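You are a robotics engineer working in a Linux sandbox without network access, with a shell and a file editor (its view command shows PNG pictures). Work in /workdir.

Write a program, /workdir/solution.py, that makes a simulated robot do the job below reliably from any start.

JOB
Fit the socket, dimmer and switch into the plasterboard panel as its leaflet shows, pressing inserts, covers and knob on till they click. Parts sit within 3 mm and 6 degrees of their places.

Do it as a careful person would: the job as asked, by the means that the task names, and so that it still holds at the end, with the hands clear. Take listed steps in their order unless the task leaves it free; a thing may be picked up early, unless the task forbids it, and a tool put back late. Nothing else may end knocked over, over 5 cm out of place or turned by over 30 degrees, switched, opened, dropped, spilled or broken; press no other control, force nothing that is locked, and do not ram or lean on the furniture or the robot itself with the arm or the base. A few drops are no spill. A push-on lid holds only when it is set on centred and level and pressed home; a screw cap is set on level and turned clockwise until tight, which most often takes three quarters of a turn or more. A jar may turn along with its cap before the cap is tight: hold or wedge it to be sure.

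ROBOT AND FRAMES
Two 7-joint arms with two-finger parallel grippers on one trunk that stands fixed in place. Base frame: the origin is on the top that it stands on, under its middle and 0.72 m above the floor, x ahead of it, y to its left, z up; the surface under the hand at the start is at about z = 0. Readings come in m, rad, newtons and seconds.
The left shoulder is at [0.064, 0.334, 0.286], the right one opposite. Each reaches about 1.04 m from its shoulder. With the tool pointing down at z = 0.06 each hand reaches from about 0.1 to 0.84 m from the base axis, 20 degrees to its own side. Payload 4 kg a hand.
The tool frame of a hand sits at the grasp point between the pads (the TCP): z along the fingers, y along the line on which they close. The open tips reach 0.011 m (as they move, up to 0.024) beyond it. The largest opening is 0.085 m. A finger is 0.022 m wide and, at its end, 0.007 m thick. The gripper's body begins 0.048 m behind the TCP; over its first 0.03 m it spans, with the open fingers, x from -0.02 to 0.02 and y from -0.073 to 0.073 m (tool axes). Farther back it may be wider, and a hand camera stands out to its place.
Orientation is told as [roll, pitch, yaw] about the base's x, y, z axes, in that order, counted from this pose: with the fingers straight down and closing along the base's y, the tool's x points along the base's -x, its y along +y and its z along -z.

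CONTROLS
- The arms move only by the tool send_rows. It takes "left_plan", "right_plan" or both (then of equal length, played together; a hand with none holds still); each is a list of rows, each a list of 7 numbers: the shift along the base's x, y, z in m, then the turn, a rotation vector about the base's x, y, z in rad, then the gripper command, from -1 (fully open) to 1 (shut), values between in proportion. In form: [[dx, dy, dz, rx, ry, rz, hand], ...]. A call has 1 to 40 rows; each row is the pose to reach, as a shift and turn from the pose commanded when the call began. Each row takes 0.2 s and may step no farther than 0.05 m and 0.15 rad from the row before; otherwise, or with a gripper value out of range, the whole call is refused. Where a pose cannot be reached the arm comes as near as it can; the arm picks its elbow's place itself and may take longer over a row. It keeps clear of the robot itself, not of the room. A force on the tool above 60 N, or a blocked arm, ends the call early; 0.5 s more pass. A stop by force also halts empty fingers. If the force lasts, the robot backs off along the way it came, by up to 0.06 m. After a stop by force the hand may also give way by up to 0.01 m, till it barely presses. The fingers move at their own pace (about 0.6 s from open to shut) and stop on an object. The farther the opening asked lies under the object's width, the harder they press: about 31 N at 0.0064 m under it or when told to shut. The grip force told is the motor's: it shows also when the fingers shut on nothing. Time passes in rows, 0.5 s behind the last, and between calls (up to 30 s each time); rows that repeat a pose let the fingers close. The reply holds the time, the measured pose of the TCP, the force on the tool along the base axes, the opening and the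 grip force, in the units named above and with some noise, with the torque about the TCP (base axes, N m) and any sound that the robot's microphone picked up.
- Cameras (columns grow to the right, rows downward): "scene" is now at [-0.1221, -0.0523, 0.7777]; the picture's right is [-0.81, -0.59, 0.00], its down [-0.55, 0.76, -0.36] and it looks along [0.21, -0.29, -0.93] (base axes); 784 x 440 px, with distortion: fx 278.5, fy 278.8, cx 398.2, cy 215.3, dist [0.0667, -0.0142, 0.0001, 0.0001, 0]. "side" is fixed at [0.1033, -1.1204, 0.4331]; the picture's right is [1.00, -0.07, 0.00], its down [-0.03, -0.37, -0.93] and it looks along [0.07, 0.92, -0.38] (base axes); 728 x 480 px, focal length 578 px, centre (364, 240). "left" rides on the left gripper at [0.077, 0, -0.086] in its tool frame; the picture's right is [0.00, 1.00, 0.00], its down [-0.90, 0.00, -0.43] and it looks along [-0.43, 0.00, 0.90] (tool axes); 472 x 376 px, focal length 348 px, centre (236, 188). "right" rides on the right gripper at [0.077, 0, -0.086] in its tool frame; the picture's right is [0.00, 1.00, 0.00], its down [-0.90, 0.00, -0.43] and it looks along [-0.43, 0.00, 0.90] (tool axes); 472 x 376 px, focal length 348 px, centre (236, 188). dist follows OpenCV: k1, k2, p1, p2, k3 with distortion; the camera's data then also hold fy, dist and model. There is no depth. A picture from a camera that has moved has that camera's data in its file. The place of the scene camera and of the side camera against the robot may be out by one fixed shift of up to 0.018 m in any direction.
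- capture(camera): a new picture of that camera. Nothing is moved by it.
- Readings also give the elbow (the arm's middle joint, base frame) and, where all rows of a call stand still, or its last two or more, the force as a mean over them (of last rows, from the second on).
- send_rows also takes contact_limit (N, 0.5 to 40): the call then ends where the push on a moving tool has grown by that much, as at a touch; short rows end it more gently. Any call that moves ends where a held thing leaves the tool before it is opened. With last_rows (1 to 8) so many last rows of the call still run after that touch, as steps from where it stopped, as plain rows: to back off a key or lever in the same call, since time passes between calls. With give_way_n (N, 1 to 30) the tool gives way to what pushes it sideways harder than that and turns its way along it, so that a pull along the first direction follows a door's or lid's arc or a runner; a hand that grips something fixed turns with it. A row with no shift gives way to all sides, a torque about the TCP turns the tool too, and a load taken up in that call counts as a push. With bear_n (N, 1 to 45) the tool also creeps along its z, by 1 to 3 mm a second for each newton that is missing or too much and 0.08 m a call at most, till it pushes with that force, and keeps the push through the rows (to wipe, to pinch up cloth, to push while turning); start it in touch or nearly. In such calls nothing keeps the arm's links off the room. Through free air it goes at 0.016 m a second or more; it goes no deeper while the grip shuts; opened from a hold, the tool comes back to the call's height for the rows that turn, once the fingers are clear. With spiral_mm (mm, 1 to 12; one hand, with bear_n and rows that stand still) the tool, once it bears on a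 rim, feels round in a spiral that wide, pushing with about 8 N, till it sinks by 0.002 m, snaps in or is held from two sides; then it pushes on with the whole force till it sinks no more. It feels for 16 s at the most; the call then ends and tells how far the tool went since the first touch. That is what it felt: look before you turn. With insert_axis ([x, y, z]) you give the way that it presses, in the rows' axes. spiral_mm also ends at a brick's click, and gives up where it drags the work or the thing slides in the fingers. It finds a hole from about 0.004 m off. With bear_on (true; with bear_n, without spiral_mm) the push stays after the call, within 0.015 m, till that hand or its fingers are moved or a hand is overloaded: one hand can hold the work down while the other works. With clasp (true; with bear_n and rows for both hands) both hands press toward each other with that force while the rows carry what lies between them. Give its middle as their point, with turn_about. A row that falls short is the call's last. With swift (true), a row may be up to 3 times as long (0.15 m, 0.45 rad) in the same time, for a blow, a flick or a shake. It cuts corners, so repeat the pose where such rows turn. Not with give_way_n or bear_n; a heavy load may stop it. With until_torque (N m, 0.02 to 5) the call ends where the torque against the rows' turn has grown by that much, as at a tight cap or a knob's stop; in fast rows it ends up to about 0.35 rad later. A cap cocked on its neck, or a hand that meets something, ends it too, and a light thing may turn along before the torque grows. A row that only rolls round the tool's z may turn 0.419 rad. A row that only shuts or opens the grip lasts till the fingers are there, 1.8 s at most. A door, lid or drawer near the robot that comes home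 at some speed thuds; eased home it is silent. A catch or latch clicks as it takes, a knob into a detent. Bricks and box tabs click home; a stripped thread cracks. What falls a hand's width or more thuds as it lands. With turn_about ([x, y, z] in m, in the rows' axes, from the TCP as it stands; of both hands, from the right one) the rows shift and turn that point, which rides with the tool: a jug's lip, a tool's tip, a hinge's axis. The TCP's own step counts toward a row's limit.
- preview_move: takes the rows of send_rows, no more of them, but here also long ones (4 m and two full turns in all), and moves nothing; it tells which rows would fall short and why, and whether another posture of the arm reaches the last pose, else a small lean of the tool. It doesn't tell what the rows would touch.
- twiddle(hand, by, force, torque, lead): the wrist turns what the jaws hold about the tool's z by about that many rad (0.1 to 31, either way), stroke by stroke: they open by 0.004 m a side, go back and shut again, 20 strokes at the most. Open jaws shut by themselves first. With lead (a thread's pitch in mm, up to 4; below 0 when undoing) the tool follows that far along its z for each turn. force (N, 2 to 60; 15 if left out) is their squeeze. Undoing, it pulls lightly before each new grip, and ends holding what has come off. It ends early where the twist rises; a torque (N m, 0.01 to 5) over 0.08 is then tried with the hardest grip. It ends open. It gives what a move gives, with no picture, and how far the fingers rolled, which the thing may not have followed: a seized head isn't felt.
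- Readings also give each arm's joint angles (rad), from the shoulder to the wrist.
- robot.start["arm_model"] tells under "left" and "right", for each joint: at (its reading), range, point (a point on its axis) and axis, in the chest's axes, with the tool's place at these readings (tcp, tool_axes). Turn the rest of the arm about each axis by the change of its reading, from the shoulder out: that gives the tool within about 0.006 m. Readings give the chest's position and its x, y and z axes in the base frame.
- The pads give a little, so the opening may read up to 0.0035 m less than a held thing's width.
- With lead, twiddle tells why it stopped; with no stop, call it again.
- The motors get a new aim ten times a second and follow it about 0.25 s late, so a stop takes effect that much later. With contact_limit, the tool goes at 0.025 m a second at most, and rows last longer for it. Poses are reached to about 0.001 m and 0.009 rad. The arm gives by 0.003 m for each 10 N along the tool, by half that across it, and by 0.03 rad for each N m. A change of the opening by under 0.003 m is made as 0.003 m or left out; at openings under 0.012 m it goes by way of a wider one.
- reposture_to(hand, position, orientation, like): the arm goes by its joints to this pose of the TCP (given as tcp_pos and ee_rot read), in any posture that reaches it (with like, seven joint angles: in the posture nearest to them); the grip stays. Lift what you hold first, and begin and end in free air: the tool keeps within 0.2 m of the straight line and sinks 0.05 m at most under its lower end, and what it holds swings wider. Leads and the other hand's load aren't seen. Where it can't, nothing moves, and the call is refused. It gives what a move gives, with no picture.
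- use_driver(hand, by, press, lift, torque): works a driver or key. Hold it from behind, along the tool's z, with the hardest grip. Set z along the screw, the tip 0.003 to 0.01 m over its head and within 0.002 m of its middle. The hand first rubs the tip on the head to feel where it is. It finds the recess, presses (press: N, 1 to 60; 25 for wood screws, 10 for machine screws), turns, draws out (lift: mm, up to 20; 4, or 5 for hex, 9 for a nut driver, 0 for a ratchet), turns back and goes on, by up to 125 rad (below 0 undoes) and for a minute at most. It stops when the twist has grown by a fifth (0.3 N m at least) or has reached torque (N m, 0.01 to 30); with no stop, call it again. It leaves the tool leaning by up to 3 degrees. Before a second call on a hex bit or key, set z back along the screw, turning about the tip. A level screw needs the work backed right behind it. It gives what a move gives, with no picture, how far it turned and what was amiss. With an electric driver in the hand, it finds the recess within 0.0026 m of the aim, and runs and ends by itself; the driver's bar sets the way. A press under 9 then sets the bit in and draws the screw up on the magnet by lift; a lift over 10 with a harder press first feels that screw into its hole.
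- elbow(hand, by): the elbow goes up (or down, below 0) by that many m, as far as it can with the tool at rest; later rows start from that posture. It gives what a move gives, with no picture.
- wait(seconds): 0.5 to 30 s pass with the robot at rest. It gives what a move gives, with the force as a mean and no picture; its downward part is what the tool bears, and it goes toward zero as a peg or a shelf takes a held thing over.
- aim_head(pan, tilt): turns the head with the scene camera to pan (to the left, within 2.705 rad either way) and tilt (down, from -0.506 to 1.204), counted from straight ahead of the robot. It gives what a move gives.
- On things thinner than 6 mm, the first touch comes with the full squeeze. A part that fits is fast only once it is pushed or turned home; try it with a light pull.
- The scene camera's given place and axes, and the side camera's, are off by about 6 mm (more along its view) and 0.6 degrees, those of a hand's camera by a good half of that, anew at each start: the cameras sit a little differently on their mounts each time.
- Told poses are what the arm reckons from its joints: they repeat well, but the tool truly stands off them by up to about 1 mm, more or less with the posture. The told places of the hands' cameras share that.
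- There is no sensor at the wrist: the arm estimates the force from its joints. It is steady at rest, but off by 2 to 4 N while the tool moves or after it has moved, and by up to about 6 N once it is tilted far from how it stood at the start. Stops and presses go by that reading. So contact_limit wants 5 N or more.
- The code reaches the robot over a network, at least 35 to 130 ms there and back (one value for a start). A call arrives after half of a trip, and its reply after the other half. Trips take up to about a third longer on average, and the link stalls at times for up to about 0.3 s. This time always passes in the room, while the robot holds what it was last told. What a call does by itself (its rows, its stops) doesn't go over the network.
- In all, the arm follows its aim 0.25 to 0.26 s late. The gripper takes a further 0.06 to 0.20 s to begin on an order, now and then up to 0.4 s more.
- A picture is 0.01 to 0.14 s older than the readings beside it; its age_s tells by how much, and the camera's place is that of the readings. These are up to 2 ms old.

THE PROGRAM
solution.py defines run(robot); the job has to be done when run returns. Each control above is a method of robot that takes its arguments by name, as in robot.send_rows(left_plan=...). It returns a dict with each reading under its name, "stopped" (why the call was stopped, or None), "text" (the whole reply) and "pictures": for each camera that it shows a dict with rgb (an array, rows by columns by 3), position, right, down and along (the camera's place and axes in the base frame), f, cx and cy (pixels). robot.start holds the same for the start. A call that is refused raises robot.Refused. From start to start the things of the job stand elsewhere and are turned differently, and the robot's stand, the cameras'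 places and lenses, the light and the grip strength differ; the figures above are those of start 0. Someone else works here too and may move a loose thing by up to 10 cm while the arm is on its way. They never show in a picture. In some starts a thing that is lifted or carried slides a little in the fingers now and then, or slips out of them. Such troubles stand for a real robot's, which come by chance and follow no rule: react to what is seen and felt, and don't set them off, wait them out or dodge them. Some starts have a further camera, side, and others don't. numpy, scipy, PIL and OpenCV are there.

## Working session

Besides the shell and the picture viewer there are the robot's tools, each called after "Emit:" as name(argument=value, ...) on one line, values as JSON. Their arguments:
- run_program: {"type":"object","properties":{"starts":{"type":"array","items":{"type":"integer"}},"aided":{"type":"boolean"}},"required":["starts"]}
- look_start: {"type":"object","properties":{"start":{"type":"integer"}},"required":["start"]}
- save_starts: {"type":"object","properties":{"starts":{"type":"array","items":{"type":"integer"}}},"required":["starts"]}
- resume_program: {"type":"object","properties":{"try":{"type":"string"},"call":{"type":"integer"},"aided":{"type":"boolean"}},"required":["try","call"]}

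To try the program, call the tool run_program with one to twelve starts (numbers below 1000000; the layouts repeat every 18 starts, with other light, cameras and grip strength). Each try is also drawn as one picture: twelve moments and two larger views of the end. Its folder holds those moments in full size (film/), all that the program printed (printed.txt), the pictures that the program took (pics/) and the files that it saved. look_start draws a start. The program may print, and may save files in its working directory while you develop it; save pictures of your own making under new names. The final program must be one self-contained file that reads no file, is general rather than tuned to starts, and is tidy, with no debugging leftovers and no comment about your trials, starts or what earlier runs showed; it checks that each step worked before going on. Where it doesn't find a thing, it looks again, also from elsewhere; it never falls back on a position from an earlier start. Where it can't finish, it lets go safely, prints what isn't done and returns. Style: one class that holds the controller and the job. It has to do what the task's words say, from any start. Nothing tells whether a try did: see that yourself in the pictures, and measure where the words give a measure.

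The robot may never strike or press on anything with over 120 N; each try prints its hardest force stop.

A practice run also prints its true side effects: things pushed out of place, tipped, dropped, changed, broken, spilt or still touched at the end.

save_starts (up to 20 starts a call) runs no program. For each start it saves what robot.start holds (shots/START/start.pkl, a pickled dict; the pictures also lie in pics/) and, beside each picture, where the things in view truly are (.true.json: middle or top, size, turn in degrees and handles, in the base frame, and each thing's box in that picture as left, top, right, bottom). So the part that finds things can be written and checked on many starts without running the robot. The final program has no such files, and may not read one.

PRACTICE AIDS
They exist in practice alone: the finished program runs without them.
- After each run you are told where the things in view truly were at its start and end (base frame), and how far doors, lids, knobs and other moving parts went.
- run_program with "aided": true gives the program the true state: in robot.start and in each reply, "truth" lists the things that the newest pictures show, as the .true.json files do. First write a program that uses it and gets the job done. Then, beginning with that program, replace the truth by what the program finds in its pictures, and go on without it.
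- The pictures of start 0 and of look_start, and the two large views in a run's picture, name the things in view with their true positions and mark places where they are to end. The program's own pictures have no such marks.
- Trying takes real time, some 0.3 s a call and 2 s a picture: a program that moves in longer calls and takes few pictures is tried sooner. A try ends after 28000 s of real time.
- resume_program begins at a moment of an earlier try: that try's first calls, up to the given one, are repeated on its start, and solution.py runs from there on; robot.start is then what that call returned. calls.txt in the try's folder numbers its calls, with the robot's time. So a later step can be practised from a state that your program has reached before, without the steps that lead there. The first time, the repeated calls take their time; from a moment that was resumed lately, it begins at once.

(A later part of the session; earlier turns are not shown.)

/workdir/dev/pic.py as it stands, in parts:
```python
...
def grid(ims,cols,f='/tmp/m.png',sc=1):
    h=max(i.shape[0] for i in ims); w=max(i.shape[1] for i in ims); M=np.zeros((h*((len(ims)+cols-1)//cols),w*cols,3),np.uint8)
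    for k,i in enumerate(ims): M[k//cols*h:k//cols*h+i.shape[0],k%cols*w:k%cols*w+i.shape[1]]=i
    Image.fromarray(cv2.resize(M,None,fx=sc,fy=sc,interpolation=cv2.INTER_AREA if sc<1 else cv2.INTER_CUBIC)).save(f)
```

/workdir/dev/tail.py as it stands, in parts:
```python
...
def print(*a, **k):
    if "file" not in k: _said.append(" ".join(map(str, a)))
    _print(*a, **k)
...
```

```bash
cd /workdir; sed -n 400,800p src/d_job.py
```

```text
        """The small move from where the guides are thought to be to where a view shows them.

        The part is one that stands in front of them.  With too little in sight, there is no move.
        """
        edges = np.vstack([np.c_[carried(guide.pose, guide.form.edges[:, :3]),
                                 guide.form.edges[:, 3:] @ guide.pose[:3, :3].T] for guide in guides])
        fit = fit_edges(view, SimpleNamespace(edges=edges, solids=(), chamfer=0), np.eye(4),
                        (0.0007, 0.0007, 0.0002, 0.001, 0.001, 0.004), seat, [*self.assembly(), part])
        return fit.pose if fit and fit.support > 0.6 and len(fit.points) > 60 else np.eye(4)

    # Planning

    def maps(self, without=None):
        return [self.obstacles(margin, without) for margin in (0.004, 0.012)]

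    def effort(self, tool, maps, gap):
        """A cost for working at a pose: for the arm's reach and for things in the hand's way."""
        strain = self.strain(tool) + max(self.strain(raised(tool, HOVER)), self.strain(backed(tool, HOVER)))
        if strain == np.inf:
            return strain
        points = carried(tool, hand_points(min(gap, FULL_OPENING)))
        tight, roomy = (max(-clearance(heights, points), 0) for heights in maps)
        return strain + 4 * (tight > 0.001) + 20 * tight + 0.3 * (roomy > 0.001) + 2 * roomy

    def habit(self, tool):
        """A cost for a grasp that has failed before, and a gain for the one that is at hand."""
        return (2 * sum(within(tool, failed, 0.015, 0.3) for failed in self.failed_grasps)
                - 0.3 * within(self.aim, backed(tool, HOVER), 0.012, 0.2))

    def free_spots(self, part):
        """Poses on the bare bench, within reach and near the panel, where a part can be put down."""
        heights = self.obstacles(0.024, without=part)
        outline = part.form.edges[:, :3] * (1, 1, 0)
        spots = []
        for radius in np.arange(0.12, 0.42, 0.02):
            for place in self.round_panel(radius, 60):
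                spot = shifted(*place, heading(part.pose))
                if (0.28 < np.linalg.norm(self.shoulders[self.hand][:2] - place[:2]) < 0.64
                        and clearance(heights, carried(spot, outline)) > -0.01
                        and not any(within(spot, other, 0.06, 1) for other in spots)):
                    spots.append(spot)
        return spots[:16]

    def plans(self, part, seat):
        """The ways to take a part to its seat or, if all are poor, to a spot for a better grip."""
        form, maps, ways = part.form, self.maps(part), holds(part.form.grips)

        def efforts(pose, play):
            return np.array([self.effort(pose @ hold.grasp, maps, hold.grip.width + play) for hold in ways])

        prices = np.array([1.5 * abs(hold.lean) + 10 * np.hypot(*hold.grip.frame[:2, 3]) for hold in ways])
        suits = np.where([hold.grip.seats and abs(hold.lean) < 0.36 for hold in ways], 0, np.inf)
        taking = efforts(part.pose, 0.018) + prices + [self.habit(part.pose @ hold.grasp) for hold in ways]
        standoff = max(form.floor + 0.003 - form.home - form.grips[0].frame[2, 3], 0)
        turn = heading(part.pose) - heading(seat)
        turns = [turn - wrap(turn, form.repeat)] if form.repeat else ROUND
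        goals = [seat @ shifted(yaw=turn) for turn in turns]
        leaving = [efforts(raised(goal, standoff), 0.006) + suits for goal in goals]
        if (taking + leaving).min() > 2:
            onward = prices + np.min(leaving, axis=0)
            for spot in self.free_spots(part):
                there = efforts(spot, 0.018)
                goals.append(spot)
                leaving.append(there + (there + onward).min() + 1)
        return [SimpleNamespace(cost=cost, part=part, hold=hold, goal=goal, final=number < len(turns))
                for number, goal in enumerate(goals) for hold, cost in zip(ways, taking + leaving[number])]

    def rightings(self, part):
        """The ways to begin setting a fallen part on its feet, which may take several grips."""
        form, maps = part.form, self.maps(part)
        ways = holds([grip for grip in (*form.fronts, *form.backs) if grip.turn in (0, np.pi)], STEEP_LEANS)

        def efforts(pose):
            tools = [pose @ hold.grasp for hold in ways]
            return np.array([self.effort(tool, maps, ways[0].grip.width + 0.018) + 0.3 * tool[2, 0] ** 2
                             for tool in tools])

        side = form.lying if part.pose[2, 2] > -0.4 else np.pi / 2
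        rests = [resting(form, nudge([0, 0, 0, 0, tilt, 0])) for tilt in (0, -0.3, 0.3, side, np.pi)]
        goals = [spot @ shifted(yaw=turn) @ rest
                 for spot in self.free_spots(part) for turn in ROUND[::2] for rest in rests]
        if not goals:
            return
        table = np.array([efforts(goal) + 5 * (1 - goal[2, 2]) * (goal[2, 2] > 0.9) for goal in goals])
        upright = np.array([[goal[2, 2] > 0.9] for goal in goals])
        leaving = np.where(upright, table, np.inf)
        for _ in range(3):
            leaving = table + np.where(upright, 0, 1 + (table + leaving.min(axis=0)).min(axis=1, keepdims=True))
        for turn in (SQUARE[:2] if form.period else ROUND[:8]):
            spin = shifted(yaw=turn)
            for hold, taking, costs in zip(ways, efforts(part.pose @ spin), leaving.T):
                hold = SimpleNamespace(grip=hold.grip, lean=hold.lean, grasp=spin @ hold.grasp)
                for best in np.argsort(costs)[:3]:
                    yield SimpleNamespace(cost=taking + self.habit(part.pose @ hold.grasp) + costs[best], part=part,
                                          hold=hold, goal=goals[best] @ spin.T, final=False)

    def choose(self, form, seat):
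        """The best plan for any loose part of that shape; one that lies on the panel comes first."""
        self.find(form, seat)
        plans = [plan for part in self.loose if part.form is form
                 for plan in (self.plans(part, seat) if part.pose[2, 2] > 0.98 else self.rightings(part))
                 if plan.cost < np.inf]
        plans.sort(key=lambda plan: plan.cost - 10 * (middle_of(form, plan.part.pose)[2, 3] > 0.04))
        for plan in plans[:40]:
            if self.feasible([plan.part.pose @ plan.hold.grasp, plan.goal @ plan.hold.grasp]):
                return plan
        raise RuntimeError("it is out of reach")

    # Handling

    def approach(self, form, seat):
        """Brings the open hand over a part, following it if it has moved; returns the plan."""
        view = None
        for _ in range(7):
            plan = self.choose(form, seat)
            hover = backed(plan.part.pose @ plan.hold.grasp, HOVER)
            if view and plan.part.view is view and within(self.aim, hover, 0.012, 0.2):
                return plan
            self.gap = FULL_OPENING
            self.failed_grasps.append(plan.part.pose @ plan.hold.grasp)
            self.travel(hover)
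            self.failed_grasps.pop()
            view = self.look()
            self.take_stock(view)
            if any(part is plan.part for part in self.loose):
                self.measure(view, plan.part)
        raise RuntimeError("it was not where it had been seen")

    def close_on(self, part, hold):
        self.forget(part)
        self.set_gap(0.0)
        if not self.gripping(hold.grip):
            self.lost = part.pose
            raise RuntimeError("the fingers did not close on it")
        self.held = thing(part.form, np.linalg.inv(hold.grasp), hold=hold, origin=part.pose)

    def pick_up(self, plan):
        part, grip = plan.part, plan.hold.grip
        tips = shifted(z=fingertip(grip.width))
        self.gap = min(grip.width + 0.018, FULL_OPENING)
        self.failed_grasps.append(part.pose @ plan.hold.grasp)
        for distance in (0.017, 0.0):
            self.line_up(backed(part.pose @ plan.hold.grasp, distance), tips)
            if not self.measure(self.look(), part):
                raise RuntimeError("it was not between the fingers")
        self.close_on(part, plan.hold)
        self.failed_grasps.pop()
        self.skyline[cv2.dilate(relief([part]), disc(0.012)) > 0] = 0
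        self.rise(0.03)

    def backdrop(self, over):
        """A pose to the side of this one, where the held part shows against the bare bench."""
        maps, clutter = self.maps(), self.obstacles(0.05)

        def cost(pose):
            eye, middle = carried(pose, np.array([CAMERA, self.held.pose[:3, 3]]))
            behind = middle + (middle - eye) * middle[2] / (eye[2] - middle[2])
            return self.effort(pose, maps, self.held.hold.grip.width) + (clutter[tuple(cells(behind))] > 0.005)

        spots = [point - self.panel[:3, 3] for radius in (0.12, 0.18, 0.24) for point in self.round_panel(radius, 12)]
        return min((shifted(*spot) @ over for spot in spots), key=cost)

    def sight(self, seat):
        """From over the seat, measures the held part and its place; returns the seat as seen."""
        held, form = self.held, self.held.form
        over = raised(seat, form.entry + 0.018)
        self.travel(over @ np.linalg.inv(held.pose))
        view = self.look()
        fit = self.fit_held(view, FIRM)
        if fit.support < 0.85 or not within(fit.pose, held.pose, 0.0018, 0.025):
            self.travel(self.backdrop(self.aim))
            view = self.look()
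            held.pose = max((self.fit_held(view, spread) for spread in (FIRM, SLID)),
                            key=lambda fit: fit.support).pose
            fit = self.fit_held(view, FIRM)
            if fit.support < 0.66:
                raise RuntimeError("it was not seen in the fingers")
            self.travel(over @ np.linalg.inv(fit.pose))
            view = self.look()
        held.pose = fit.pose
        guides = [part for part in self.fitted if part.form is SHAPES.get(form.guide)] or self.assembly()
        return self.drift(view, guides, seat, thing(form, self.tool() @ held.pose)) @ seat

    def wiggle(self):
        """Rubs round in a small circle, bearing down lightly."""
        middle = raised(self.aim, self.tool()[2, 3] - self.aim[2, 3] - 0.0025)
        self.follow([middle, *(shifted(x, y) @ middle for diameter in (0.002, 0.0034)
                               for x, y in circle(diameter, corners=10)), middle, middle])

    def spiral(self):
        self.follow([self.aim] * 5, bear_n=10, spiral_mm=4, insert_axis=[0, 0, -1])

    def lower_in(self, seat):
        """Lowers the held part into its seat till it or the fingers touch; tells if it went in."""
        form, goal = self.held.form, seat @ np.linalg.inv(self.held.pose)
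        self.line_up(raised(goal, form.mouth + 0.003), self.held.pose)
        for search in (None, self.wiggle, self.spiral):
            if search:
                search()
            self.lower(goal[2, 3] - 0.004)
            if self.tool()[2, 3] < goal[2, 3] + form.inside:
                return True
        return False

    def let_go(self):
        grip, self.held = self.held.hold.grip, None
        self.set_gap(grip.width + 0.007)

    def regrip(self, part):
        """Takes a part that rests in its seat so high up that it can go home in the fingers."""
        maps = self.maps()
        self.loose.append(part)
        hold = min(holds(part.form.regrips), key=lambda hold: 3 * abs(hold.lean) + self.effort(
            raised(part.pose @ hold.grasp, 0.002), maps, hold.grip.width + 0.006))
        tool, reach = part.pose @ hold.grasp, fingertip(hold.grip.width)
        self.travel(raised(tool, 0.03))
        self.line_up(raised(tool, 0.002), shifted(z=reach))
        self.lower(self.aim[2, 3] - 0.012, stride=0.001)
        self.rise(reach - fingertip(self.opening()) + 0.0025)
        self.close_on(part, hold)

    def turn_round(self, axes, turn):
        self.straight(axes @ shifted(yaw=turn) @ np.linalg.inv(axes) @ self.aim)

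    def set_square(self, seat):
        """Turns the held part in its seat till a view shows it square."""
        for _ in range(3):
            seen = self.tool() @ self.fit_held(self.look(), SPUN).pose
            turn = offset(seen, seat)[5]
            if abs(turn) < 0.008:
                return
            self.turn_round(seat, turn)

    def twist_box(self, pose, turn):
        """Presses the fingertips on the rim of a wall box in its hole, and turns it by them."""
        above = self.aim
        self.set_gap(0.055)
        self.lower(BOARD_TOP)
        self.rise(-0.002)
        self.turn_round(pose, turn)
        self.rise(0.01)
        self.straight(above, 0.01)
        self.set_gap(FULL_OPENING)

    def clicked(self):
        """Whether a snap was heard, and no pop after it."""
        return self.sounds.rfind("snap") > self.sounds.rfind("pop")

    def put_in(self, nominal):
        form = self.held.form
        self.sounds = ""
        for _ in range(3):
            seat = self.sight(nominal)
            if self.lower_in(seat):
                break
            self.rise(form.entry + 0.01 - form.mouth)
        else:
            self.lost = nominal
            raise RuntimeError("it did not go in")
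        if form.spins and not self.clicked():
            self.set_square(seat)
        if form.regrips and not self.clicked():
            self.let_go()
            self.rise(0.03)
            self.regrip(thing(form, seat, merit=2, view=None))
        for force in (22, 30, 38):
            if form.clicks and not self.clicked():
                self.lower(self.aim[2, 3] - 0.03, force, 0.0015)
        self.let_go()
        self.rise(0.045)
        self.set_gap(FULL_OPENING)
        self.inspect(thing(form, nominal))

    def examine(self, part):
        """The part as a view shows it, and how far it is off its place, which is its given pose."""
        view, form = self.look(), part.form
        seat = self.drift(view, self.assembly(), part.pose, part) @ part.pose
        spread = (0.0015, 0.0015, 0.002, 0.02, 0.02, 0.03 if form.period else 1e-4)
        fit = fit_edges(view, form, seat, spread, screens=self.assembly())
        if fit is None or fit.support < 0.6:
            self.lost = part.pose
            raise RuntimeError("it was not seen in its place")
        pose = turned_by_marks(view, form, fit.pose) if form is WALL_BOX else fit.pose
        return thing(form, pose, merit=2, view=view), offset(seat, pose)

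    def inspect(self, part):
        """Counts a part as fitted if it clicked, where it should, and a view shows it in place."""
        form = part.form
        for twists in range(4):
            seen, (x, y, z, _, _, turn) = self.examine(part)
            home = np.hypot(x, y) < 0.003 and z < min(form.inside, 0.003) and abs(turn) < form.play
            if home or form is not WALL_BOX or twists == 3:
                break
            self.twist_box(seen.pose, -turn)
        if not home or form.clicks and not self.clicked():
            self.loose.append(seen)
            raise RuntimeError("it is not home")
        self.fitted.append(part)

    def adopt_box(self, seat):
        """Sees to a wall box that has fallen into this hole by itself; tells if there is one."""
        sunk = [part for part in self.loose if part.form is WALL_BOX and within(part.pose, seat, 0.012, 4)]
        if sunk:
            maps = self.maps(sunk[0])
            tools = [raised(seat @ hold.grasp, 0.012) for hold in holds(WALL_BOX.grips, LEANS[:7])]
            self.gap = FULL_OPENING
            self.travel(raised(min(tools, key=lambda tool: self.effort(tool, maps, 0.06)), 0.045))
            self.forget(*sunk)
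            self.inspect(thing(WALL_BOX, seat))
        return bool(sunk)

    def put_down(self, spot):
        form, goal = self.held.form, spot @ np.linalg.inv(self.held.pose)
        self.travel(raised(goal, 0.03))
        self.lower(goal[2, 3] - 0.003)
        self.let_go()
        self.straight(backed(self.aim, HOVER), 0.01)
        if standing(spot):
            self.loose.append(thing(form, spot, merit=2, view=None))
        else:
            self.lost = spot

    def recover(self):
        """Frees the hand after a step has gone wrong, and puts down what it holds."""
        if not self.held:
            self.set_gap(self.opening() + 0.008 if self.opening() > 0.02 else self.gap)
        self.rise(max(0.16 - self.aim[2, 3], 0))
        if self.held:
            part = thing(self.held.form, self.tool() @ self.held.pose)
            maps, gap = self.maps(), self.held.hold.grip.width + 0.006
            grasp = np.linalg.inv(self.held.pose)
            spots = [self.held.origin, *self.free_spots(part)]
            self.put_down(min(spots, key=lambda spot: self.effort(spot @ grasp, maps, gap)))
        self.park()

    # The job

    def fit(self, kind, gang):
        """Fits one part, starting afresh after each trouble, and tells whether it is in place."""
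        form, troubled = SHAPES[kind], False
        seat = self.panel @ shifted(GANGS[gang], 0, form.home)
        for _ in range(9):
            try:
                if troubled:
                    self.recover()
                    troubled = False
                self.find(form, seat)
                if self.adopt_box(seat):
                    return True
                plan = self.approach(form, seat)
                self.pick_up(plan)
                if plan.final:
                    self.put_in(plan.goal)
                    return True
                self.put_down(plan.goal)
            except (RuntimeError, self.robot.Refused) as trouble:
                print(f"{kind}: {trouble}")
                troubled = True
        self.recover()
        return False

    def work(self):
        try:
            for hand in HANDS:
                self.use(hand)
                self.park()
            self.find_panel()
            self.use(min(HANDS, key=lambda hand: np.linalg.norm(self.shoulders[hand] - self.panel[:3, 3])))
            self.survey()
            for step in STEPS:
                if not self.fit(*step):
                    break
            self.park()
        except (RuntimeError, LookupError, self.robot.Refused) as trouble:
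            print(trouble)
        if len(self.fitted) < len(STEPS):
            print("Not fitted:", ", ".join(kind for kind, _ in STEPS[len(self.fitted):]))


def run(robot):
    Fitter(robot).work()
```

```bash
cd /workdir; cat dev/tail.py; cat dev/pic.py dev/h.py dev/pics.py dev/build.sh; ls runs/038_start48 runs/038_start48/pics | head -60; cat runs/038_start48/log.txt | head -30
```

```text
# ---- dev logging
import functools, time as _time, traceback, pickle
np.set_printoptions(precision=1, suppress=True, linewidth=220)
_log = open("log.txt", "w", buffering=1)
def L(*a): print(*a, file=_log)
def _mm(p): return f"{p[:3, 3] * 1000} {np.degrees(heading(p)):.1f}"
def _d(a, b):
    o = offset(a, b); return f"{o[:3]*1000} {np.round(o[3:]*1000)}"
def _name(form): return next((k for k, v in SHAPES.items() if v is form), "panel")
def _wrap(name, after=None, before=None):
    orig = getattr(Fitter, name)
    @functools.wraps(orig)
    def f(s, *a, **k):
        pre = before(s, *a, **k) if before else None
        r = orig(s, *a, **k)
        if after: after(s, r, pre, *a, **k)
        return r
    setattr(Fitter, name, f)
_n = [0, 0]
def _call(s, r, pre, control, **k):
    _n[0] += 1
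    if "camera" in k: _n[1] += 1
    opts = {x: y for x, y in k.items() if not x.endswith("_plan")}
    if r.get("stopped") or r.get("heard"):
        L(f"   #{_n[0]} t={r['time']:.0f}", opts, "z=%.1f tip=%.1f" % (s.tool()[2, 3] * 1000, 1000 * carried(s.tool(), np.array([[x, 0, fingertip(s.opening())] for x in (-0.011, 0.011)]))[:, 2].min()), "F", r.get(s.hand + "_ft_force"), "w", s.opening(), str(r.get("stopped")).split("): ")[-1][:40], r.get("heard") or "")
_wrap("call", _call)
def _follow(s, r, pre, poses, **k):
    if not r and not s.readings["stopped"]: L("   SHORT", _d(s.tool(), poses[-1]), np.round(s.polar(poses[-1]), 2).tolist(), s.readings[s.hand + "_joint angles"], "F", s.readings[s.hand + "_ft_force"], s.readings["text"][-200:].replace("\n", " | "))
_wrap("follow", _follow)
_wrap("travel", lambda s, r, pre, g: L(f"  travel #{_n[0]}", _mm(g), np.round(s.polar(g), 2).tolist(), "j", np.round(s.readings[s.hand + "_joint angles"], 1)))
_wrap("route", lambda s, r, pre, a, b: setattr(s, "_top", max(p[2, 3] for p in r)))
_wrap("feasible", lambda s, r, pre, p: r or L("  infeasible", [np.round(s.polar(q), 2).tolist() for q in p], s.readings["text"].split("(", 1)[-1][:120].replace("\n", " ")))
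_wrap("calibrate", lambda s, r, pre, v: L("calibrated", s.hand, len(v), _mm(s.panel), _d(np.eye(4), s.mount)))
def _survey(s, r, pre):
    L("loose", [(_name(p.form), *np.round(p.pose[:2, 3] * 1000).tolist()) for p in s.loose])
    pickle.dump(dict(hand=s.hand, shoulders=s.shoulders, panel=s.panel, mount=s.mount, skyline=s.skyline.astype(np.float16), aim=s.aim, loose=[(_name(p.form), p.pose) for p in s.loose]), open("state.pkl", "wb"))
    cv2.imwrite(f"map_{s.hand}.png", np.uint8(np.clip(s.obstacles(0.0) / 0.28, 0, 1) ** 0.6 * 255)[::-1, ::-1])
_wrap("survey", _survey)
_wrap("choose", lambda s, r, pre, *a: L("  plan", _name(r.part.form), _mm(r.part.pose), "cost %.2f" % r.cost, "turn %.0f lean %.2f" % (np.degrees(heading(r.hold.grasp)), r.hold.lean), "final" if r.final else ("RELAY", _mm(r.goal))))
_wrap("fit", lambda s, r, pre, *a: L("==", a, r, "t=%.0f" % s.readings["time"], f"#{_n[0]}"), lambda s, *a: L("== start", a))
_wrap("measure", lambda s, r, pre, v, p: L("  measure", r, _d(pre, p.pose), "sup %.2f" % _last[0]), lambda s, v, p: p.pose)
_wrap("fit_held", lambda s, r, pre, v, sp: L("  held", "SLID" if sp is SLID else "", _d(s.tool() @ s.held.pose, s.tool() @ r.pose), "sup %.2f" % r.support, "top %.2f" % s._top))
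_wrap("wiggle", lambda s, r, pre: L("  WIGGLE sank %.1f" % ((pre - s.tool()[2, 3]) * 1000), s.readings[s.hand + "_ft_force"]), lambda s: s.tool()[2, 3])
_wrap("drift", lambda s, r, pre, v, g, seat, o: L("  drift", len(g), _d(seat, r @ seat), "sup %.2f n %d" % tuple(_last[:2])))
_wrap("lower_in", lambda s, r, pre, seat: L("  lower_in", r, _d(seat, s.tool() @ s.held.pose)))
_wrap("examine", lambda s, r, pre, p: L("  inspect", r[1][:3] * 1000, np.round(r[1][3:] * 1000), "sup %.2f n %d" % tuple(_last[:2])))
_wrap("recover", None, lambda s: L("  RECOVER", f"#{_n[0]} pic {_n[1]}", "held" if s.held else "", "w", s.opening(), _mm(s.tool()), "sup %.2f" % _last[0], _said[-1:]))
_wrap("turn_round", lambda s, r, pre, a, t: L("  TURN %.1f" % np.degrees(t), "w", s.opening(), s.readings[s.hand + "_ft_force"], s.readings[s.hand + "_finger_force"]))
_said = []
_print = print
def print(*a, **k):
    if "file" not in k: _said.append(" ".join(map(str, a)))
    _print(*a, **k)
_wrap("unwind", None, lambda s: L("  UNWIND", np.round(s.readings[s.hand + "_joint angles"], 1)))
def _study(s, r, pre, form, point, guesses):
    L("  SEARCH", _name(form), point * 1000, f"#{pre[0]}-{_n[0]}", [(_mm(p.pose), "tilt %.2f" % np.arccos(min(p.pose[2, 2], 1))) for p in s.loose if p.form is form and not any(p is q for q in pre[1])], "merits", sorted(_merits)[::-1][:4]); _merits.clear()
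_wrap("study", _study, lambda s, *a: (_n[0], list(s.loose)))
_merits = []
_fit_views = fit_views
def fit_views(*a):
    r = _fit_views(*a); _merits.append((round(r.merit), round(float(np.arccos(np.clip(r.pose[2, 2], -1, 1))), 1))); return r
_last = [0, 0, None]
_fit_edges = fit_edges
def fit_edges(*a, **k):
    r = _fit_edges(*a, **k)
    _last[:] = (r.support, len(r.points), r.pose) if r else (-1, 0, None)
    return r
import sys,json,glob
from PIL import Image
exec(''.join(open(f'/workdir/src/{n}.py').read() for n in('a_head','b_shapes','c_vision','d_job')))
np.set_printoptions(precision=2,suppress=True,linewidth=200)
def loadpic(f):
    p=json.load(open(f[:-4]+'.json')); p['rgb']=np.array(Image.open(f).convert('RGB')); return p
def loadview(f):
    p=loadpic(f); v=view_of(p); v.rgb=p['rgb']; return v
PAL=np.zeros((128,3),np.uint8)
for k,c in{WOOD:(190,160,110),PALE:(255,255,255),DARK:(70,70,70),GREEN:(0,200,0),ORANGE:(255,90,0),BLUE:(0,0,255),OTHER:(255,0,255)}.items(): PAL[k]=c
def grid(ims,cols,f='/tmp/m.png',sc=1):
    h=max(i.shape[0] for i in ims); w=max(i.shape[1] for i in ims); M=np.zeros((h*((len(ims)+cols-1)//cols),w*cols,3),np.uint8)
    for k,i in enumerate(ims): M[k//cols*h:k//cols*h+i.shape[0],k%cols*w:k%cols*w+i.shape[1]]=i
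    Image.fromarray(cv2.resize(M,None,fx=sc,fy=sc,interpolation=cv2.INTER_AREA if sc<1 else cv2.INTER_CUBIC)).save(f)
exec(open('/workdir/dev/pic.py').read())
import pickle
CAM=np.eye(4); 
a=np.arcsin(0.43); 
def tool_of(v):
    c=np.eye(4); c[:3,0]=[0,1,0]; c[:3,2]=[-0.4329,0,0.9014]; c[:3,1]=np.cross(c[:3,2],c[:3,0]); c[:3,3]=[0.077,0,-0.086]
    return v.told@np.linalg.inv(c)
def blank(v,tool,w,k=21):
    fingers = np.zeros_like(v.colours)
    for solid in finger_solids(w):
        cv2.fillConvexPoly(fingers, cv2.convexHull(np.int32(project(v, carried(tool, corners(solid))))), 1)
    v.colours[cv2.dilate(fingers, np.ones((k, k))) > 0] = 0
def draw(v,form,pose,fit=None,sc=2):
    im=cv2.resize(v.rgb,None,fx=sc,fy=sc,interpolation=cv2.INTER_CUBIC)
    for p in project(v,carried(pose,form.edges[:,:3])): cv2.circle(im,tuple(np.int32((p+0.5)*sc)),1,(0,0,255),-1)
    if fit:
        for p in fit.pixels: cv2.circle(im,tuple(np.int32((p+0.5)*sc)),2,(255,0,0),-1)
    return im
import time
def pics(run): return sorted(glob.glob(f'runs/{run}/pics/*_right.png'),key=lambda f:int(f.split('/')[-1].split('_')[0]))
def views_of(run,src,idx):
    st=pickle.load(open(f'runs/{src}/state.pkl','rb')); out=[]
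    for f in [pics(run)[i] for i in idx]:
        v=loadview(f); v.pose=v.told@st['mount']; blank(v,tool_of(v),0.085); v.screens=[]
        c=v.colours
        v.novelty=np.select([c==0,c&(BARE|GREEN)>0,c&WOOD>0],[0,-1,-0.2],1).astype(np.float32); out.append(v)
    return out
def overlay(v,form,pose,sc=3,r=70):
    im=cv2.resize(v.rgb,None,fx=sc,fy=sc,interpolation=cv2.INTER_CUBIC)
    for o,b,t in form.solids:
        for z in (b,t): cv2.polylines(im,[np.int32((project(v,carried(pose,np.c_[o,np.full(len(o),z)]))+.5)*sc)],True,(0,255,0),1)
    c=np.int32(project(v,carried(pose,np.array([0,0,form.height/2]))))
    c=np.clip(c,r,[472-r,376-r]); return im[(c[1]-r)*sc:(c[1]+r)*sc,(c[0]-r)*sc:(c[0]+r)*sc]
import sys
exec(open('/workdir/dev/pic.py').read())
def nth(run,n):
    return sorted(glob.glob(f'/workdir/runs/{run}/pics/*_right.png')+glob.glob(f'/workdir/runs/{run}/pics/*_left.png')+glob.glob(f'/workdir/runs/{run}/pics/*_scene.png'))
def bycall(run,call):
    import re
    caps=[int(l.split()[0]) for l in open(f'/workdir/runs/{run}/calls.txt') if 'capture' in l]
    fs=[f for f in nth(run,0) if not f.split('/')[-1].startswith('000')]
    k=min(range(len(caps)),key=lambda i:abs(caps[i]-call))
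    return fs[k]
if __name__=='__main__':
    ims=[]
    for a in sys.argv[1:]:
        run,calls=a.split(':')
        for c in calls.split(','):
            f=bycall(run,int(c)); print(f); ims.append(np.array(Image.open(f).convert('RGB')))
    grid(ims,3)
#!/bin/bash
cd /workdir
cat src/a_head.py src/b_shapes.py src/c_vision.py src/d_job.py > solution.py
[ "$1" = final ] || cat dev/tail.py >> solution.py
python -c "import ast;ast.parse(open('solution.py').read())" && wc -l solution.py
runs/038_start48:
calls.txt
film
film.png
log.txt
pics
printed.txt
solution.py

runs/038_start48/pics:
000_left.json
000_left.png
000_right.json
000_right.png
000_scene.json
000_scene.png
000_side.json
000_side.png
005_scene.json
005_scene.png
008_right.json
008_right.png
012_right.json
012_right.png
015_right.json
015_right.png
019_right.json
019_right.png
022_right.json
022_right.png
  travel #1 [340.6 522.  326.3] -145.6 [0.34, 0.6, 0.35, 0.0, 0.0, 0.0] j [ 0.4  0.1  1.1  1.7 -0.1  1.4  0.1]
  travel #2 [ 340.6 -522.   326.3] 145.6 [0.34, -0.6, 0.35, 0.0, 0.0, 0.0] j [-0.7  0.1 -0.1  1.7  0.   1.3 -0. ]
  travel #5 [ 489.8 -297.8  334.8] 180.0 [0.34, 0.09, 0.34, -0.09, 0.3, 0.0] j [-0.3  0.1 -0.4  1.7  0.1  1.  -0.2]
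  travel #8 [ 395.7 -102.3  334.8] 180.0 [0.33, 0.75, 0.34, -0.75, 0.3, 0.0] j [ 0.1  0.1 -0.7  1.7  0.3  1.1 -0.9]
  travel #11 [188.5 -38.  334.8] 150.0 [0.34, 1.43, 0.34, -1.95, 0.3, 0.0] j [ 0.9  0.1 -0.6  1.7  0.3  1.5 -2.1]
  travel #14 [ 247.4 -533.2  334.8] 15.0 [0.33, -0.58, 0.34, -2.3, 0.3, 0.0] j [-0.2  0.   0.4  1.8  0.2  1.5 -2.3]
  travel #17 [ 419.5 -462.2  334.8] 105.0 [0.34, -0.13, 0.34, -1.18, 0.3, 0.0] j [-0.   0.1  0.1  1.7  0.3  1.2 -1.2]
```

```bash
cd /workdir; python - <<'E'
exec(open('dev/pic.py').read())
fs=['000_right','000_left','000_scene','000_side','005_scene','008_right']
ims=[np.array(Image.open(f'runs/038_start48/pics/{f}.png').convert('RGB')) for f in fs]
for f,i in zip(fs,ims): print(f, np.median(i.reshape(-1,3),0), (i>=254).mean((0,1)))
grid([cv2.resize(i,(472,376)) for i in ims],3)
print(open('runs/038_start48/pics/008_right.json').read())
import os
# statistics across all runs
rows=[]
for d in sorted(glob.glob('runs/*_start*')):
    fs=sorted(glob.glob(d+'/pics/*_right.png'))
    if len(fs)<6: continue
    r=[]
    for f in fs[1:6]:
        i=np.array(Image.open(f).convert('RGB')); r.append(np.median(i.reshape(-1,3),0))
    rows.append((d,np.median(r,0)))
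seen=set()
for d,m in rows:
    s=d.split('_')[-1]
    if s in seen: continue
    seen.add(s); print(s,m,end=' | ')
E
```

```text
000_right [254. 254. 225.] [0.65 0.53 0.19]
000_left [173. 148. 114.] [0. 0. 0.]
000_scene [151. 141. 121.] [0.01 0.01 0.01]
000_side [103.  96.  84.] [0. 0. 0.]
005_scene [151. 140. 120.] [0. 0. 0.]
008_right [255. 255. 253.] [0.7  0.67 0.47]
{"position": [0.5381, -0.2975, 0.4397], "right": [0.0057, -1.0, -0.0009], "down": [-0.989, -0.0057, 0.1482], "along": [-0.1483, 0.0001, -0.989], "f": 348.1, "cx": 236.0, "cy": 188.0, "age_s": 0.033}
start0 [171. 167. 143.] | start17 [140. 120.  95.] | start8 [172. 150. 116.] | start1 [190. 167. 131.] | start10 [154. 131. 104.] | start11 [166. 147. 117.] | start13 [169. 145. 109.] | start14 [155. 144. 121.] | start34 [180. 160. 123.] | start4 [162. 146. 118.] | start5 [169. 146. 114.] | start53 [182. 155. 118.] | start7 [182. 157. 120.] | start2 [156. 131.  97.] | start3 [175. 153. 126.] | start6 [177. 156. 122.] | start9 [151. 135.  99.] | start12 [175. 151. 125.] | start15 [154. 132. 100.] | start16 [160. 141. 106.] | start36 [163. 139. 115.] | start37 [171. 149. 121.] | start38 [184. 159. 121.] | start39 [161. 142. 111.] | start40 [174. 155. 130.] | start41 [164. 138. 106.] | start42 [168. 150. 127.] | start43 [160. 149. 126.] | start44 [164. 139. 101.] | start45 [175. 135.  94.] | start46 [162. 139. 111.] | start47 [161. 133.  94.] | start48 [255. 255. 252.] | 
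```

View /tmp/m.png

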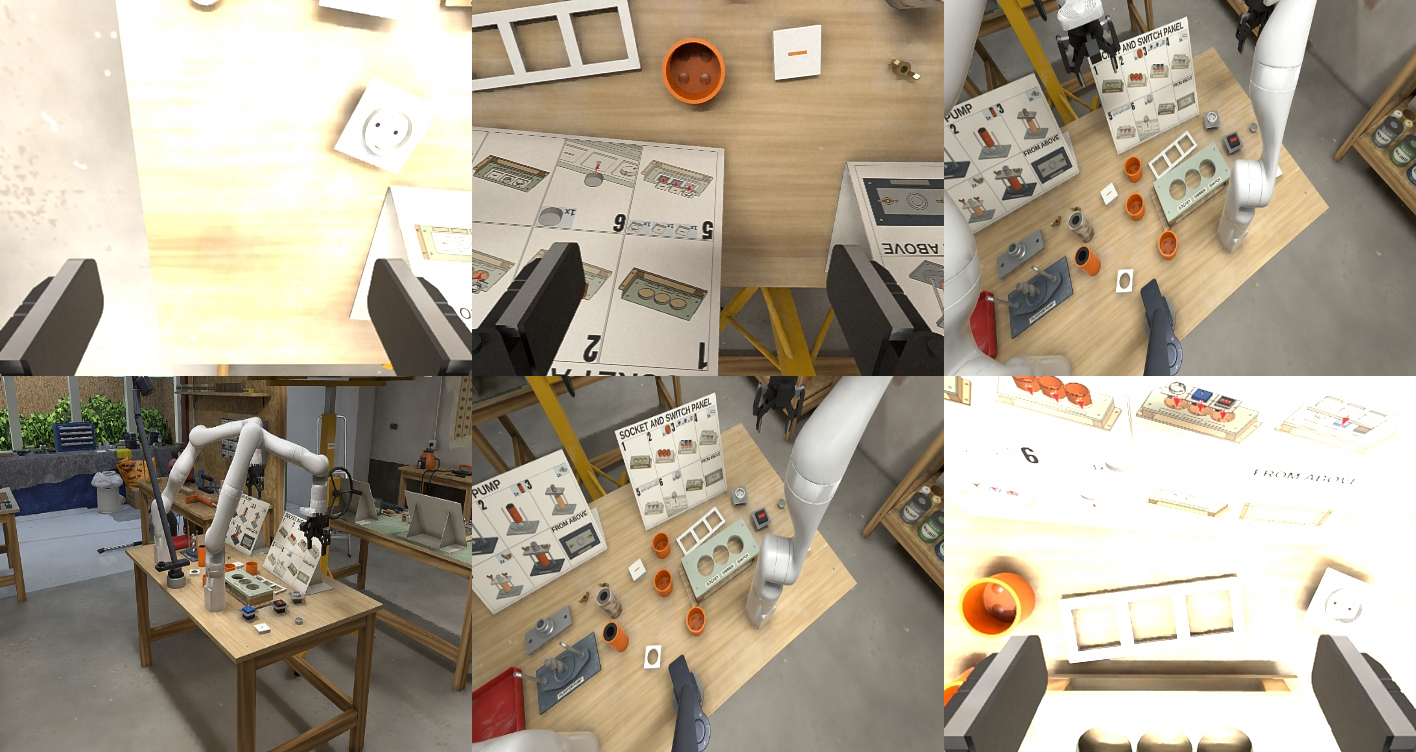

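Emit:
save_starts(starts=[48,49,50,51,52,54,55,56,57,58,59,60,61,62,63,64,65,66,84,102])

```text
shots/48: start.pkl, pics/000_scene.true.json, pics/000_right.true.json, pics/000_left.true.json, pics/000_side.true.json
shots/49: start.pkl, pics/000_scene.true.json, pics/000_right.true.json, pics/000_left.true.json, pics/000_side.true.json
shots/50: start.pkl, pics/000_scene.true.json, pics/000_right.true.json, pics/000_left.true.json, pics/000_side.true.json
shots/51: start.pkl, pics/000_scene.true.json, pics/000_right.true.json, pics/000_left.true.json, pics/000_side.true.json
shots/52: start.pkl, pics/000_scene.true.json, pics/000_right.true.json, pics/000_left.true.json, pics/000_side.true.json
shots/54: start.pkl, pics/000_scene.true.json, pics/000_right.true.json, pics/000_left.true.json, pics/000_side.true.json
shots/55: start.pkl, pics/000_scene.true.json, pics/000_right.true.json, pics/000_left.true.json, pics/000_side.true.json
shots/56: start.pkl, pics/000_scene.true.json, pics/000_right.true.json, pics/000_left.true.json, pics/000_side.true.json
shots/57: start.pkl, pics/000_scene.true.json, pics/000_right.true.json, pics/000_left.true.json, pics/000_side.true.json
shots/58: start.pkl, pics/000_scene.true.json, pics/000_right.true.json, pics/000_left.true.json, pics/000_side.true.json
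shots/59: start.pkl, pics/000_scene.true.json, pics/000_right.true.json, pics/000_left.true.json, pics/000_side.true.json
shots/60: start.pkl, pics/000_scene.true.json, pics/000_right.true.json, pics/000_left.true.json, pics/000_side.true.json
shots/61: start.pkl, pics/000_scene.true.json, pics/000_right.true.json, pics/000_left.true.json, pics/000_side.true.json
shots/62: start.pkl, pics/000_scene.true.json, pics/000_right.true.json, pics/000_left.true.json, pics/000_side.true.json
shots/63: start.pkl, pics/000_scene.true.json, pics/000_right.true.json, pics/000_left.true.json, pics/000_side.true.json
shots/64: start.pkl, pics/000_scene.true.json, pics/000_right.true.json, pics/000_left.true.json, pics/000_side.true.json
shots/65: start.pkl, pics/000_scene.true.json, pics/000_right.true.json, pics/000_left.true.json, pics/000_side.true.json
shots/66: start.pkl, pics/000_scene.true.json, pics/000_right.true.json, pics/000_left.true.json, pics/000_side.true.json
shots/84: start.pkl, pics/000_scene.true.json, pics/000_right.true.json, pics/000_left.true.json, pics/000_side.true.json
shots/102: start.pkl, pics/000_scene.true.json, pics/000_right.true.json, pics/000_left.true.json, pics/000_side.true.json
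```

```bash
cd /workdir; cat > dev/expo.py <<'E'
exec(open('/workdir/dev/pic.py').read())
import os
for s in sorted(map(int,os.listdir('shots'))):
    if s<int(sys.argv[1]): continue
    out=[];flag=False
    for c in ('right','left','scene'):
        i=np.array(Image.open(f'shots/{s}/pics/000_{c}.png').convert('RGB'))
        sat=(i>=253).any(2).mean(); med=np.median(i.mean(2))
        out.append(f'{med:.0f}/{sat:.2f}')
        flag|= sat>0.06 or med<70
    if flag or len(sys.argv)>2: print(s,*out,'***'*int(flag),end=' | ')
E
python dev/expo.py 0 all
```

```text
0 136/0.01 150/0.00 126/0.00  | 1 162/0.00 137/0.00 129/0.00  | 2 129/0.00 165/0.09 127/0.00 *** | 3 157/0.00 145/0.00 145/0.02  | 4 148/0.00 127/0.00 121/0.00  | 5 150/0.00 153/0.03 126/0.00  | 6 150/0.01 179/0.16 127/0.01 *** | 7 137/0.00 132/0.00 139/0.02  | 8 143/0.00 105/0.00 123/0.00  | 9 134/0.00 169/0.11 134/0.02 *** | 10 117/0.00 140/0.00 135/0.00  | 11 147/0.00 134/0.00 137/0.02  | 12 137/0.00 142/0.00 129/0.00  | 13 136/0.00 129/0.00 126/0.00  | 14 128/0.00 134/0.00 138/0.05  | 15 121/0.00 193/0.29 136/0.01 *** | 16 133/0.00 136/0.00 122/0.00  | 17 122/0.00 126/0.00 115/0.00  | 18 141/0.00 144/0.00 130/0.01  | 19 153/0.00 156/0.00 128/0.01  | 20 134/0.02 138/0.00 146/0.06  | 21 157/0.01 164/0.01 127/0.00  | 22 132/0.02 162/0.12 115/0.00 *** | 23 132/0.00 143/0.00 120/0.00  | 24 160/0.01 153/0.04 150/0.09 *** | 25 139/0.00 140/0.00 139/0.01  | 26 147/0.00 146/0.00 121/0.00  | 27 147/0.02 142/0.00 130/0.00  | 28 150/0.01 138/0.00 129/0.00  | 29 144/0.00 140/0.01 119/0.00  | 30 144/0.03 132/0.00 152/0.06 *** | 31 142/0.02 134/0.00 130/0.00  | 32 141/0.00 141/0.00 124/0.00  | 33 127/0.02 149/0.00 119/0.00  | 34 143/0.00 115/0.00 130/0.00  | 35 146/0.00 150/0.01 120/0.01  | 48 243/0.72 145/0.00 138/0.01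 *** | 49 143/0.00 131/0.00 135/0.01  | 50 138/0.00 162/0.03 145/0.01  | 51 133/0.00 142/0.00 122/0.00  | 52 132/0.00 154/0.00 127/0.00  | 53 144/0.00 125/0.00 119/0.01  | 54 132/0.00 187/0.16 122/0.00 *** | 55 120/0.00 147/0.01 125/0.00  | 56 157/0.00 155/0.02 133/0.01  | 57 129/0.02 146/0.00 135/0.00  | 58 128/0.00 143/0.00 135/0.00  | 59 129/0.00 155/0.02 110/0.00  | 60 132/0.00 149/0.01 132/0.00  | 61 152/0.02 143/0.00 130/0.00  | 62 161/0.02 127/0.00 138/0.02  | 63 129/0.00 169/0.09 139/0.02 *** | 64 141/0.00 168/0.04 137/0.02  | 65 149/0.00 137/0.00 129/0.00  | 66 131/0.00 136/0.03 138/0.01  | 71 149/0.00 123/0.00 120/0.00  | 84 127/0.00 122/0.00 124/0.00  | 102 150/0.04 152/0.03 127/0.00  | 
```

```bash
cd /workdir; python - <<'E'
exec(open('dev/pic.py').read())
fs=[(6,'left'),(15,'left'),(54,'left'),(33,'left'),(12,'right'),(30,'right'),(48,'right'),(102,'right')]
ims=[np.array(Image.open(f'shots/{s}/pics/000_{c}.png').convert('RGB')) for s,c in fs]
grid(ims,4,sc=0.7)
E
```

```text
(no output)
```

View /tmp/m.png

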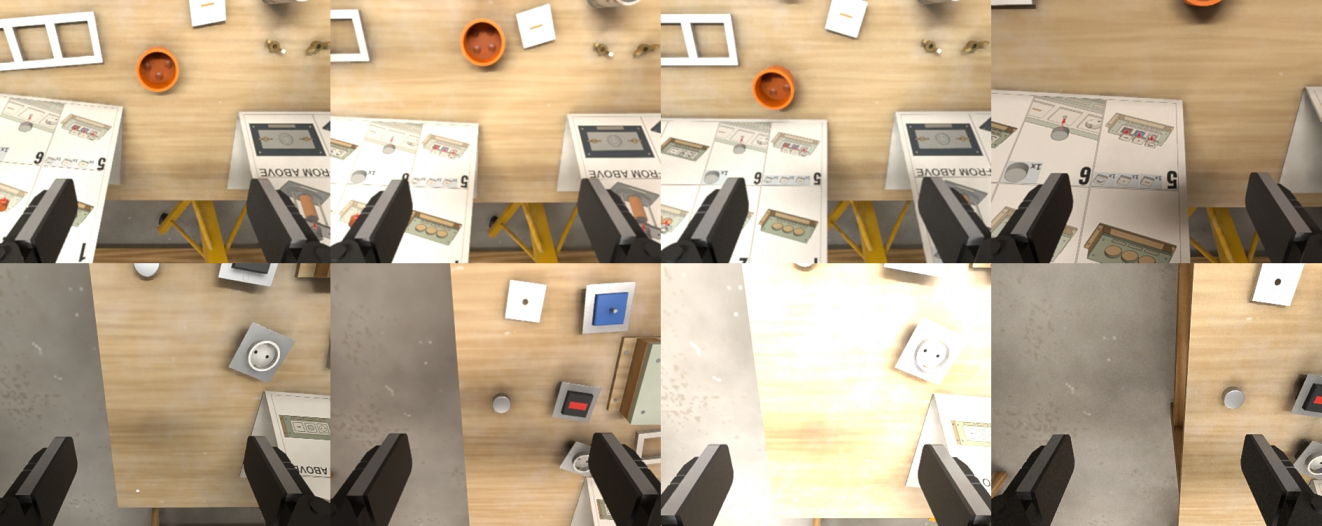

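Emit:
save_starts(starts=[1000,1001,1002,1003,1004,1005,1006,1007,1008,1009,1010,1011,1012,1013,1014,1015,1016,1017,1018,1019])

```text
shots/1000: start.pkl, pics/000_scene.true.json, pics/000_right.true.json, pics/000_left.true.json, pics/000_side.true.json
shots/1001: start.pkl, pics/000_scene.true.json, pics/000_right.true.json, pics/000_left.true.json, pics/000_side.true.json
shots/1002: start.pkl, pics/000_scene.true.json, pics/000_right.true.json, pics/000_left.true.json, pics/000_side.true.json
shots/1003: start.pkl, pics/000_scene.true.json, pics/000_right.true.json, pics/000_left.true.json, pics/000_side.true.json
shots/1004: start.pkl, pics/000_scene.true.json, pics/000_right.true.json, pics/000_left.true.json, pics/000_side.true.json
shots/1005: start.pkl, pics/000_scene.true.json, pics/000_right.true.json, pics/000_left.true.json, pics/000_side.true.json
shots/1006: start.pkl, pics/000_scene.true.json, pics/000_right.true.json, pics/000_left.true.json, pics/000_side.true.json
shots/1007: start.pkl, pics/000_scene.true.json, pics/000_right.true.json, pics/000_left.true.json, pics/000_side.true.json
shots/1008: start.pkl, pics/000_scene.true.json, pics/000_right.true.json, pics/000_left.true.json, pics/000_side.true.json
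shots/1009: start.pkl, pics/000_scene.true.json, pics/000_right.true.json, pics/000_left.true.json, pics/000_side.true.json
shots/1010: start.pkl, pics/000_scene.true.json, pics/000_right.true.json, pics/000_left.true.json, pics/000_side.true.json
shots/1011: start.pkl, pics/000_scene.true.json, pics/000_right.true.json, pics/000_left.true.json, pics/000_side.true.json
shots/1012: start.pkl, pics/000_scene.true.json, pics/000_right.true.json, pics/000_left.true.json, pics/000_side.true.json
shots/1013: start.pkl, pics/000_scene.true.json, pics/000_right.true.json, pics/000_left.true.json, pics/000_side.true.json
shots/1014: start.pkl, pics/000_scene.true.json, pics/000_right.true.json, pics/000_left.true.json, pics/000_side.true.json
shots/1015: start.pkl, pics/000_scene.true.json, pics/000_right.true.json, pics/000_left.true.json, pics/000_side.true.json
shots/1016: start.pkl, pics/000_scene.true.json, pics/000_right.true.json, pics/000_left.true.json, pics/000_side.true.json
shots/1017: start.pkl, pics/000_scene.true.json, pics/000_right.true.json, pics/000_left.true.json, pics/000_side.true.json
shots/1018: start.pkl, pics/000_scene.true.json, pics/000_right.true.json, pics/000_left.true.json, pics/000_side.true.json
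shots/1019: start.pkl, pics/000_scene.true.json, pics/000_right.true.json, pics/000_left.true.json, pics/000_side.true.json
```

Emit:
save_starts(starts=[1020,1021,1022,1023,1024,1025,1026,1027,1028,1029,1030,1031,1032,1033,1034,1035,1036,1037,1038,1039])

```text
shots/1020: start.pkl, pics/000_scene.true.json, pics/000_right.true.json, pics/000_left.true.json, pics/000_side.true.json
shots/1021: start.pkl, pics/000_scene.true.json, pics/000_right.true.json, pics/000_left.true.json, pics/000_side.true.json
shots/1022: start.pkl, pics/000_scene.true.json, pics/000_right.true.json, pics/000_left.true.json, pics/000_side.true.json
shots/1023: start.pkl, pics/000_scene.true.json, pics/000_right.true.json, pics/000_left.true.json, pics/000_side.true.json
shots/1024: start.pkl, pics/000_scene.true.json, pics/000_right.true.json, pics/000_left.true.json, pics/000_side.true.json
shots/1025: start.pkl, pics/000_scene.true.json, pics/000_right.true.json, pics/000_left.true.json, pics/000_side.true.json
shots/1026: start.pkl, pics/000_scene.true.json, pics/000_right.true.json, pics/000_left.true.json, pics/000_side.true.json
shots/1027: start.pkl, pics/000_scene.true.json, pics/000_right.true.json, pics/000_left.true.json, pics/000_side.true.json
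shots/1028: start.pkl, pics/000_scene.true.json, pics/000_right.true.json, pics/000_left.true.json, pics/000_side.true.json
shots/1029: start.pkl, pics/000_scene.true.json, pics/000_right.true.json, pics/000_left.true.json, pics/000_side.true.json
shots/1030: start.pkl, pics/000_scene.true.json, pics/000_right.true.json, pics/000_left.true.json, pics/000_side.true.json
shots/1031: start.pkl, pics/000_scene.true.json, pics/000_right.true.json, pics/000_left.true.json, pics/000_side.true.json
shots/1032: start.pkl, pics/000_scene.true.json, pics/000_right.true.json, pics/000_left.true.json, pics/000_side.true.json
shots/1033: start.pkl, pics/000_scene.true.json, pics/000_right.true.json, pics/000_left.true.json, pics/000_side.true.json
shots/1034: start.pkl, pics/000_scene.true.json, pics/000_right.true.json, pics/000_left.true.json, pics/000_side.true.json
shots/1035: start.pkl, pics/000_scene.true.json, pics/000_right.true.json, pics/000_left.true.json, pics/000_side.true.json
shots/1036: start.pkl, pics/000_scene.true.json, pics/000_right.true.json, pics/000_left.true.json, pics/000_side.true.json
shots/1037: start.pkl, pics/000_scene.true.json, pics/000_right.true.json, pics/000_left.true.json, pics/000_side.true.json
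shots/1038: start.pkl, pics/000_scene.true.json, pics/000_right.true.json, pics/000_left.true.json, pics/000_side.true.json
shots/1039: start.pkl, pics/000_scene.true.json, pics/000_right.true.json, pics/000_left.true.json, pics/000_side.true.json
```

Emit:
save_starts(starts=[1040,1041,1042,1043,1044,1045,1046,1047,1048,1049,1050,1051,1052,1053,1054,1055,1056,1057,1058,1059])

```text
shots/1040: start.pkl, pics/000_scene.true.json, pics/000_right.true.json, pics/000_left.true.json, pics/000_side.true.json
shots/1041: start.pkl, pics/000_scene.true.json, pics/000_right.true.json, pics/000_left.true.json, pics/000_side.true.json
shots/1042: start.pkl, pics/000_scene.true.json, pics/000_right.true.json, pics/000_left.true.json, pics/000_side.true.json
shots/1043: start.pkl, pics/000_scene.true.json, pics/000_right.true.json, pics/000_left.true.json, pics/000_side.true.json
shots/1044: start.pkl, pics/000_scene.true.json, pics/000_right.true.json, pics/000_left.true.json, pics/000_side.true.json
shots/1045: start.pkl, pics/000_scene.true.json, pics/000_right.true.json, pics/000_left.true.json, pics/000_side.true.json
shots/1046: start.pkl, pics/000_scene.true.json, pics/000_right.true.json, pics/000_left.true.json, pics/000_side.true.json
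shots/1047: start.pkl, pics/000_scene.true.json, pics/000_right.true.json, pics/000_left.true.json, pics/000_side.true.json
shots/1048: start.pkl, pics/000_scene.true.json, pics/000_right.true.json, pics/000_left.true.json, pics/000_side.true.json
shots/1049: start.pkl, pics/000_scene.true.json, pics/000_right.true.json, pics/000_left.true.json, pics/000_side.true.json
shots/1050: start.pkl, pics/000_scene.true.json, pics/000_right.true.json, pics/000_left.true.json, pics/000_side.true.json
shots/1051: start.pkl, pics/000_scene.true.json, pics/000_right.true.json, pics/000_left.true.json, pics/000_side.true.json
shots/1052: start.pkl, pics/000_scene.true.json, pics/000_right.true.json, pics/000_left.true.json, pics/000_side.true.json
shots/1053: start.pkl, pics/000_scene.true.json, pics/000_right.true.json, pics/000_left.true.json, pics/000_side.true.json
shots/1054: start.pkl, pics/000_scene.true.json, pics/000_right.true.json, pics/000_left.true.json, pics/000_side.true.json
shots/1055: start.pkl, pics/000_scene.true.json, pics/000_right.true.json, pics/000_left.true.json, pics/000_side.true.json
shots/1056: start.pkl, pics/000_scene.true.json, pics/000_right.true.json, pics/000_left.true.json, pics/000_side.true.json
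shots/1057: start.pkl, pics/000_scene.true.json, pics/000_right.true.json, pics/000_left.true.json, pics/000_side.true.json
shots/1058: start.pkl, pics/000_scene.true.json, pics/000_right.true.json, pics/000_left.true.json, pics/000_side.true.json
shots/1059: start.pkl, pics/000_scene.true.json, pics/000_right.true.json, pics/000_left.true.json, pics/000_side.true.json
```

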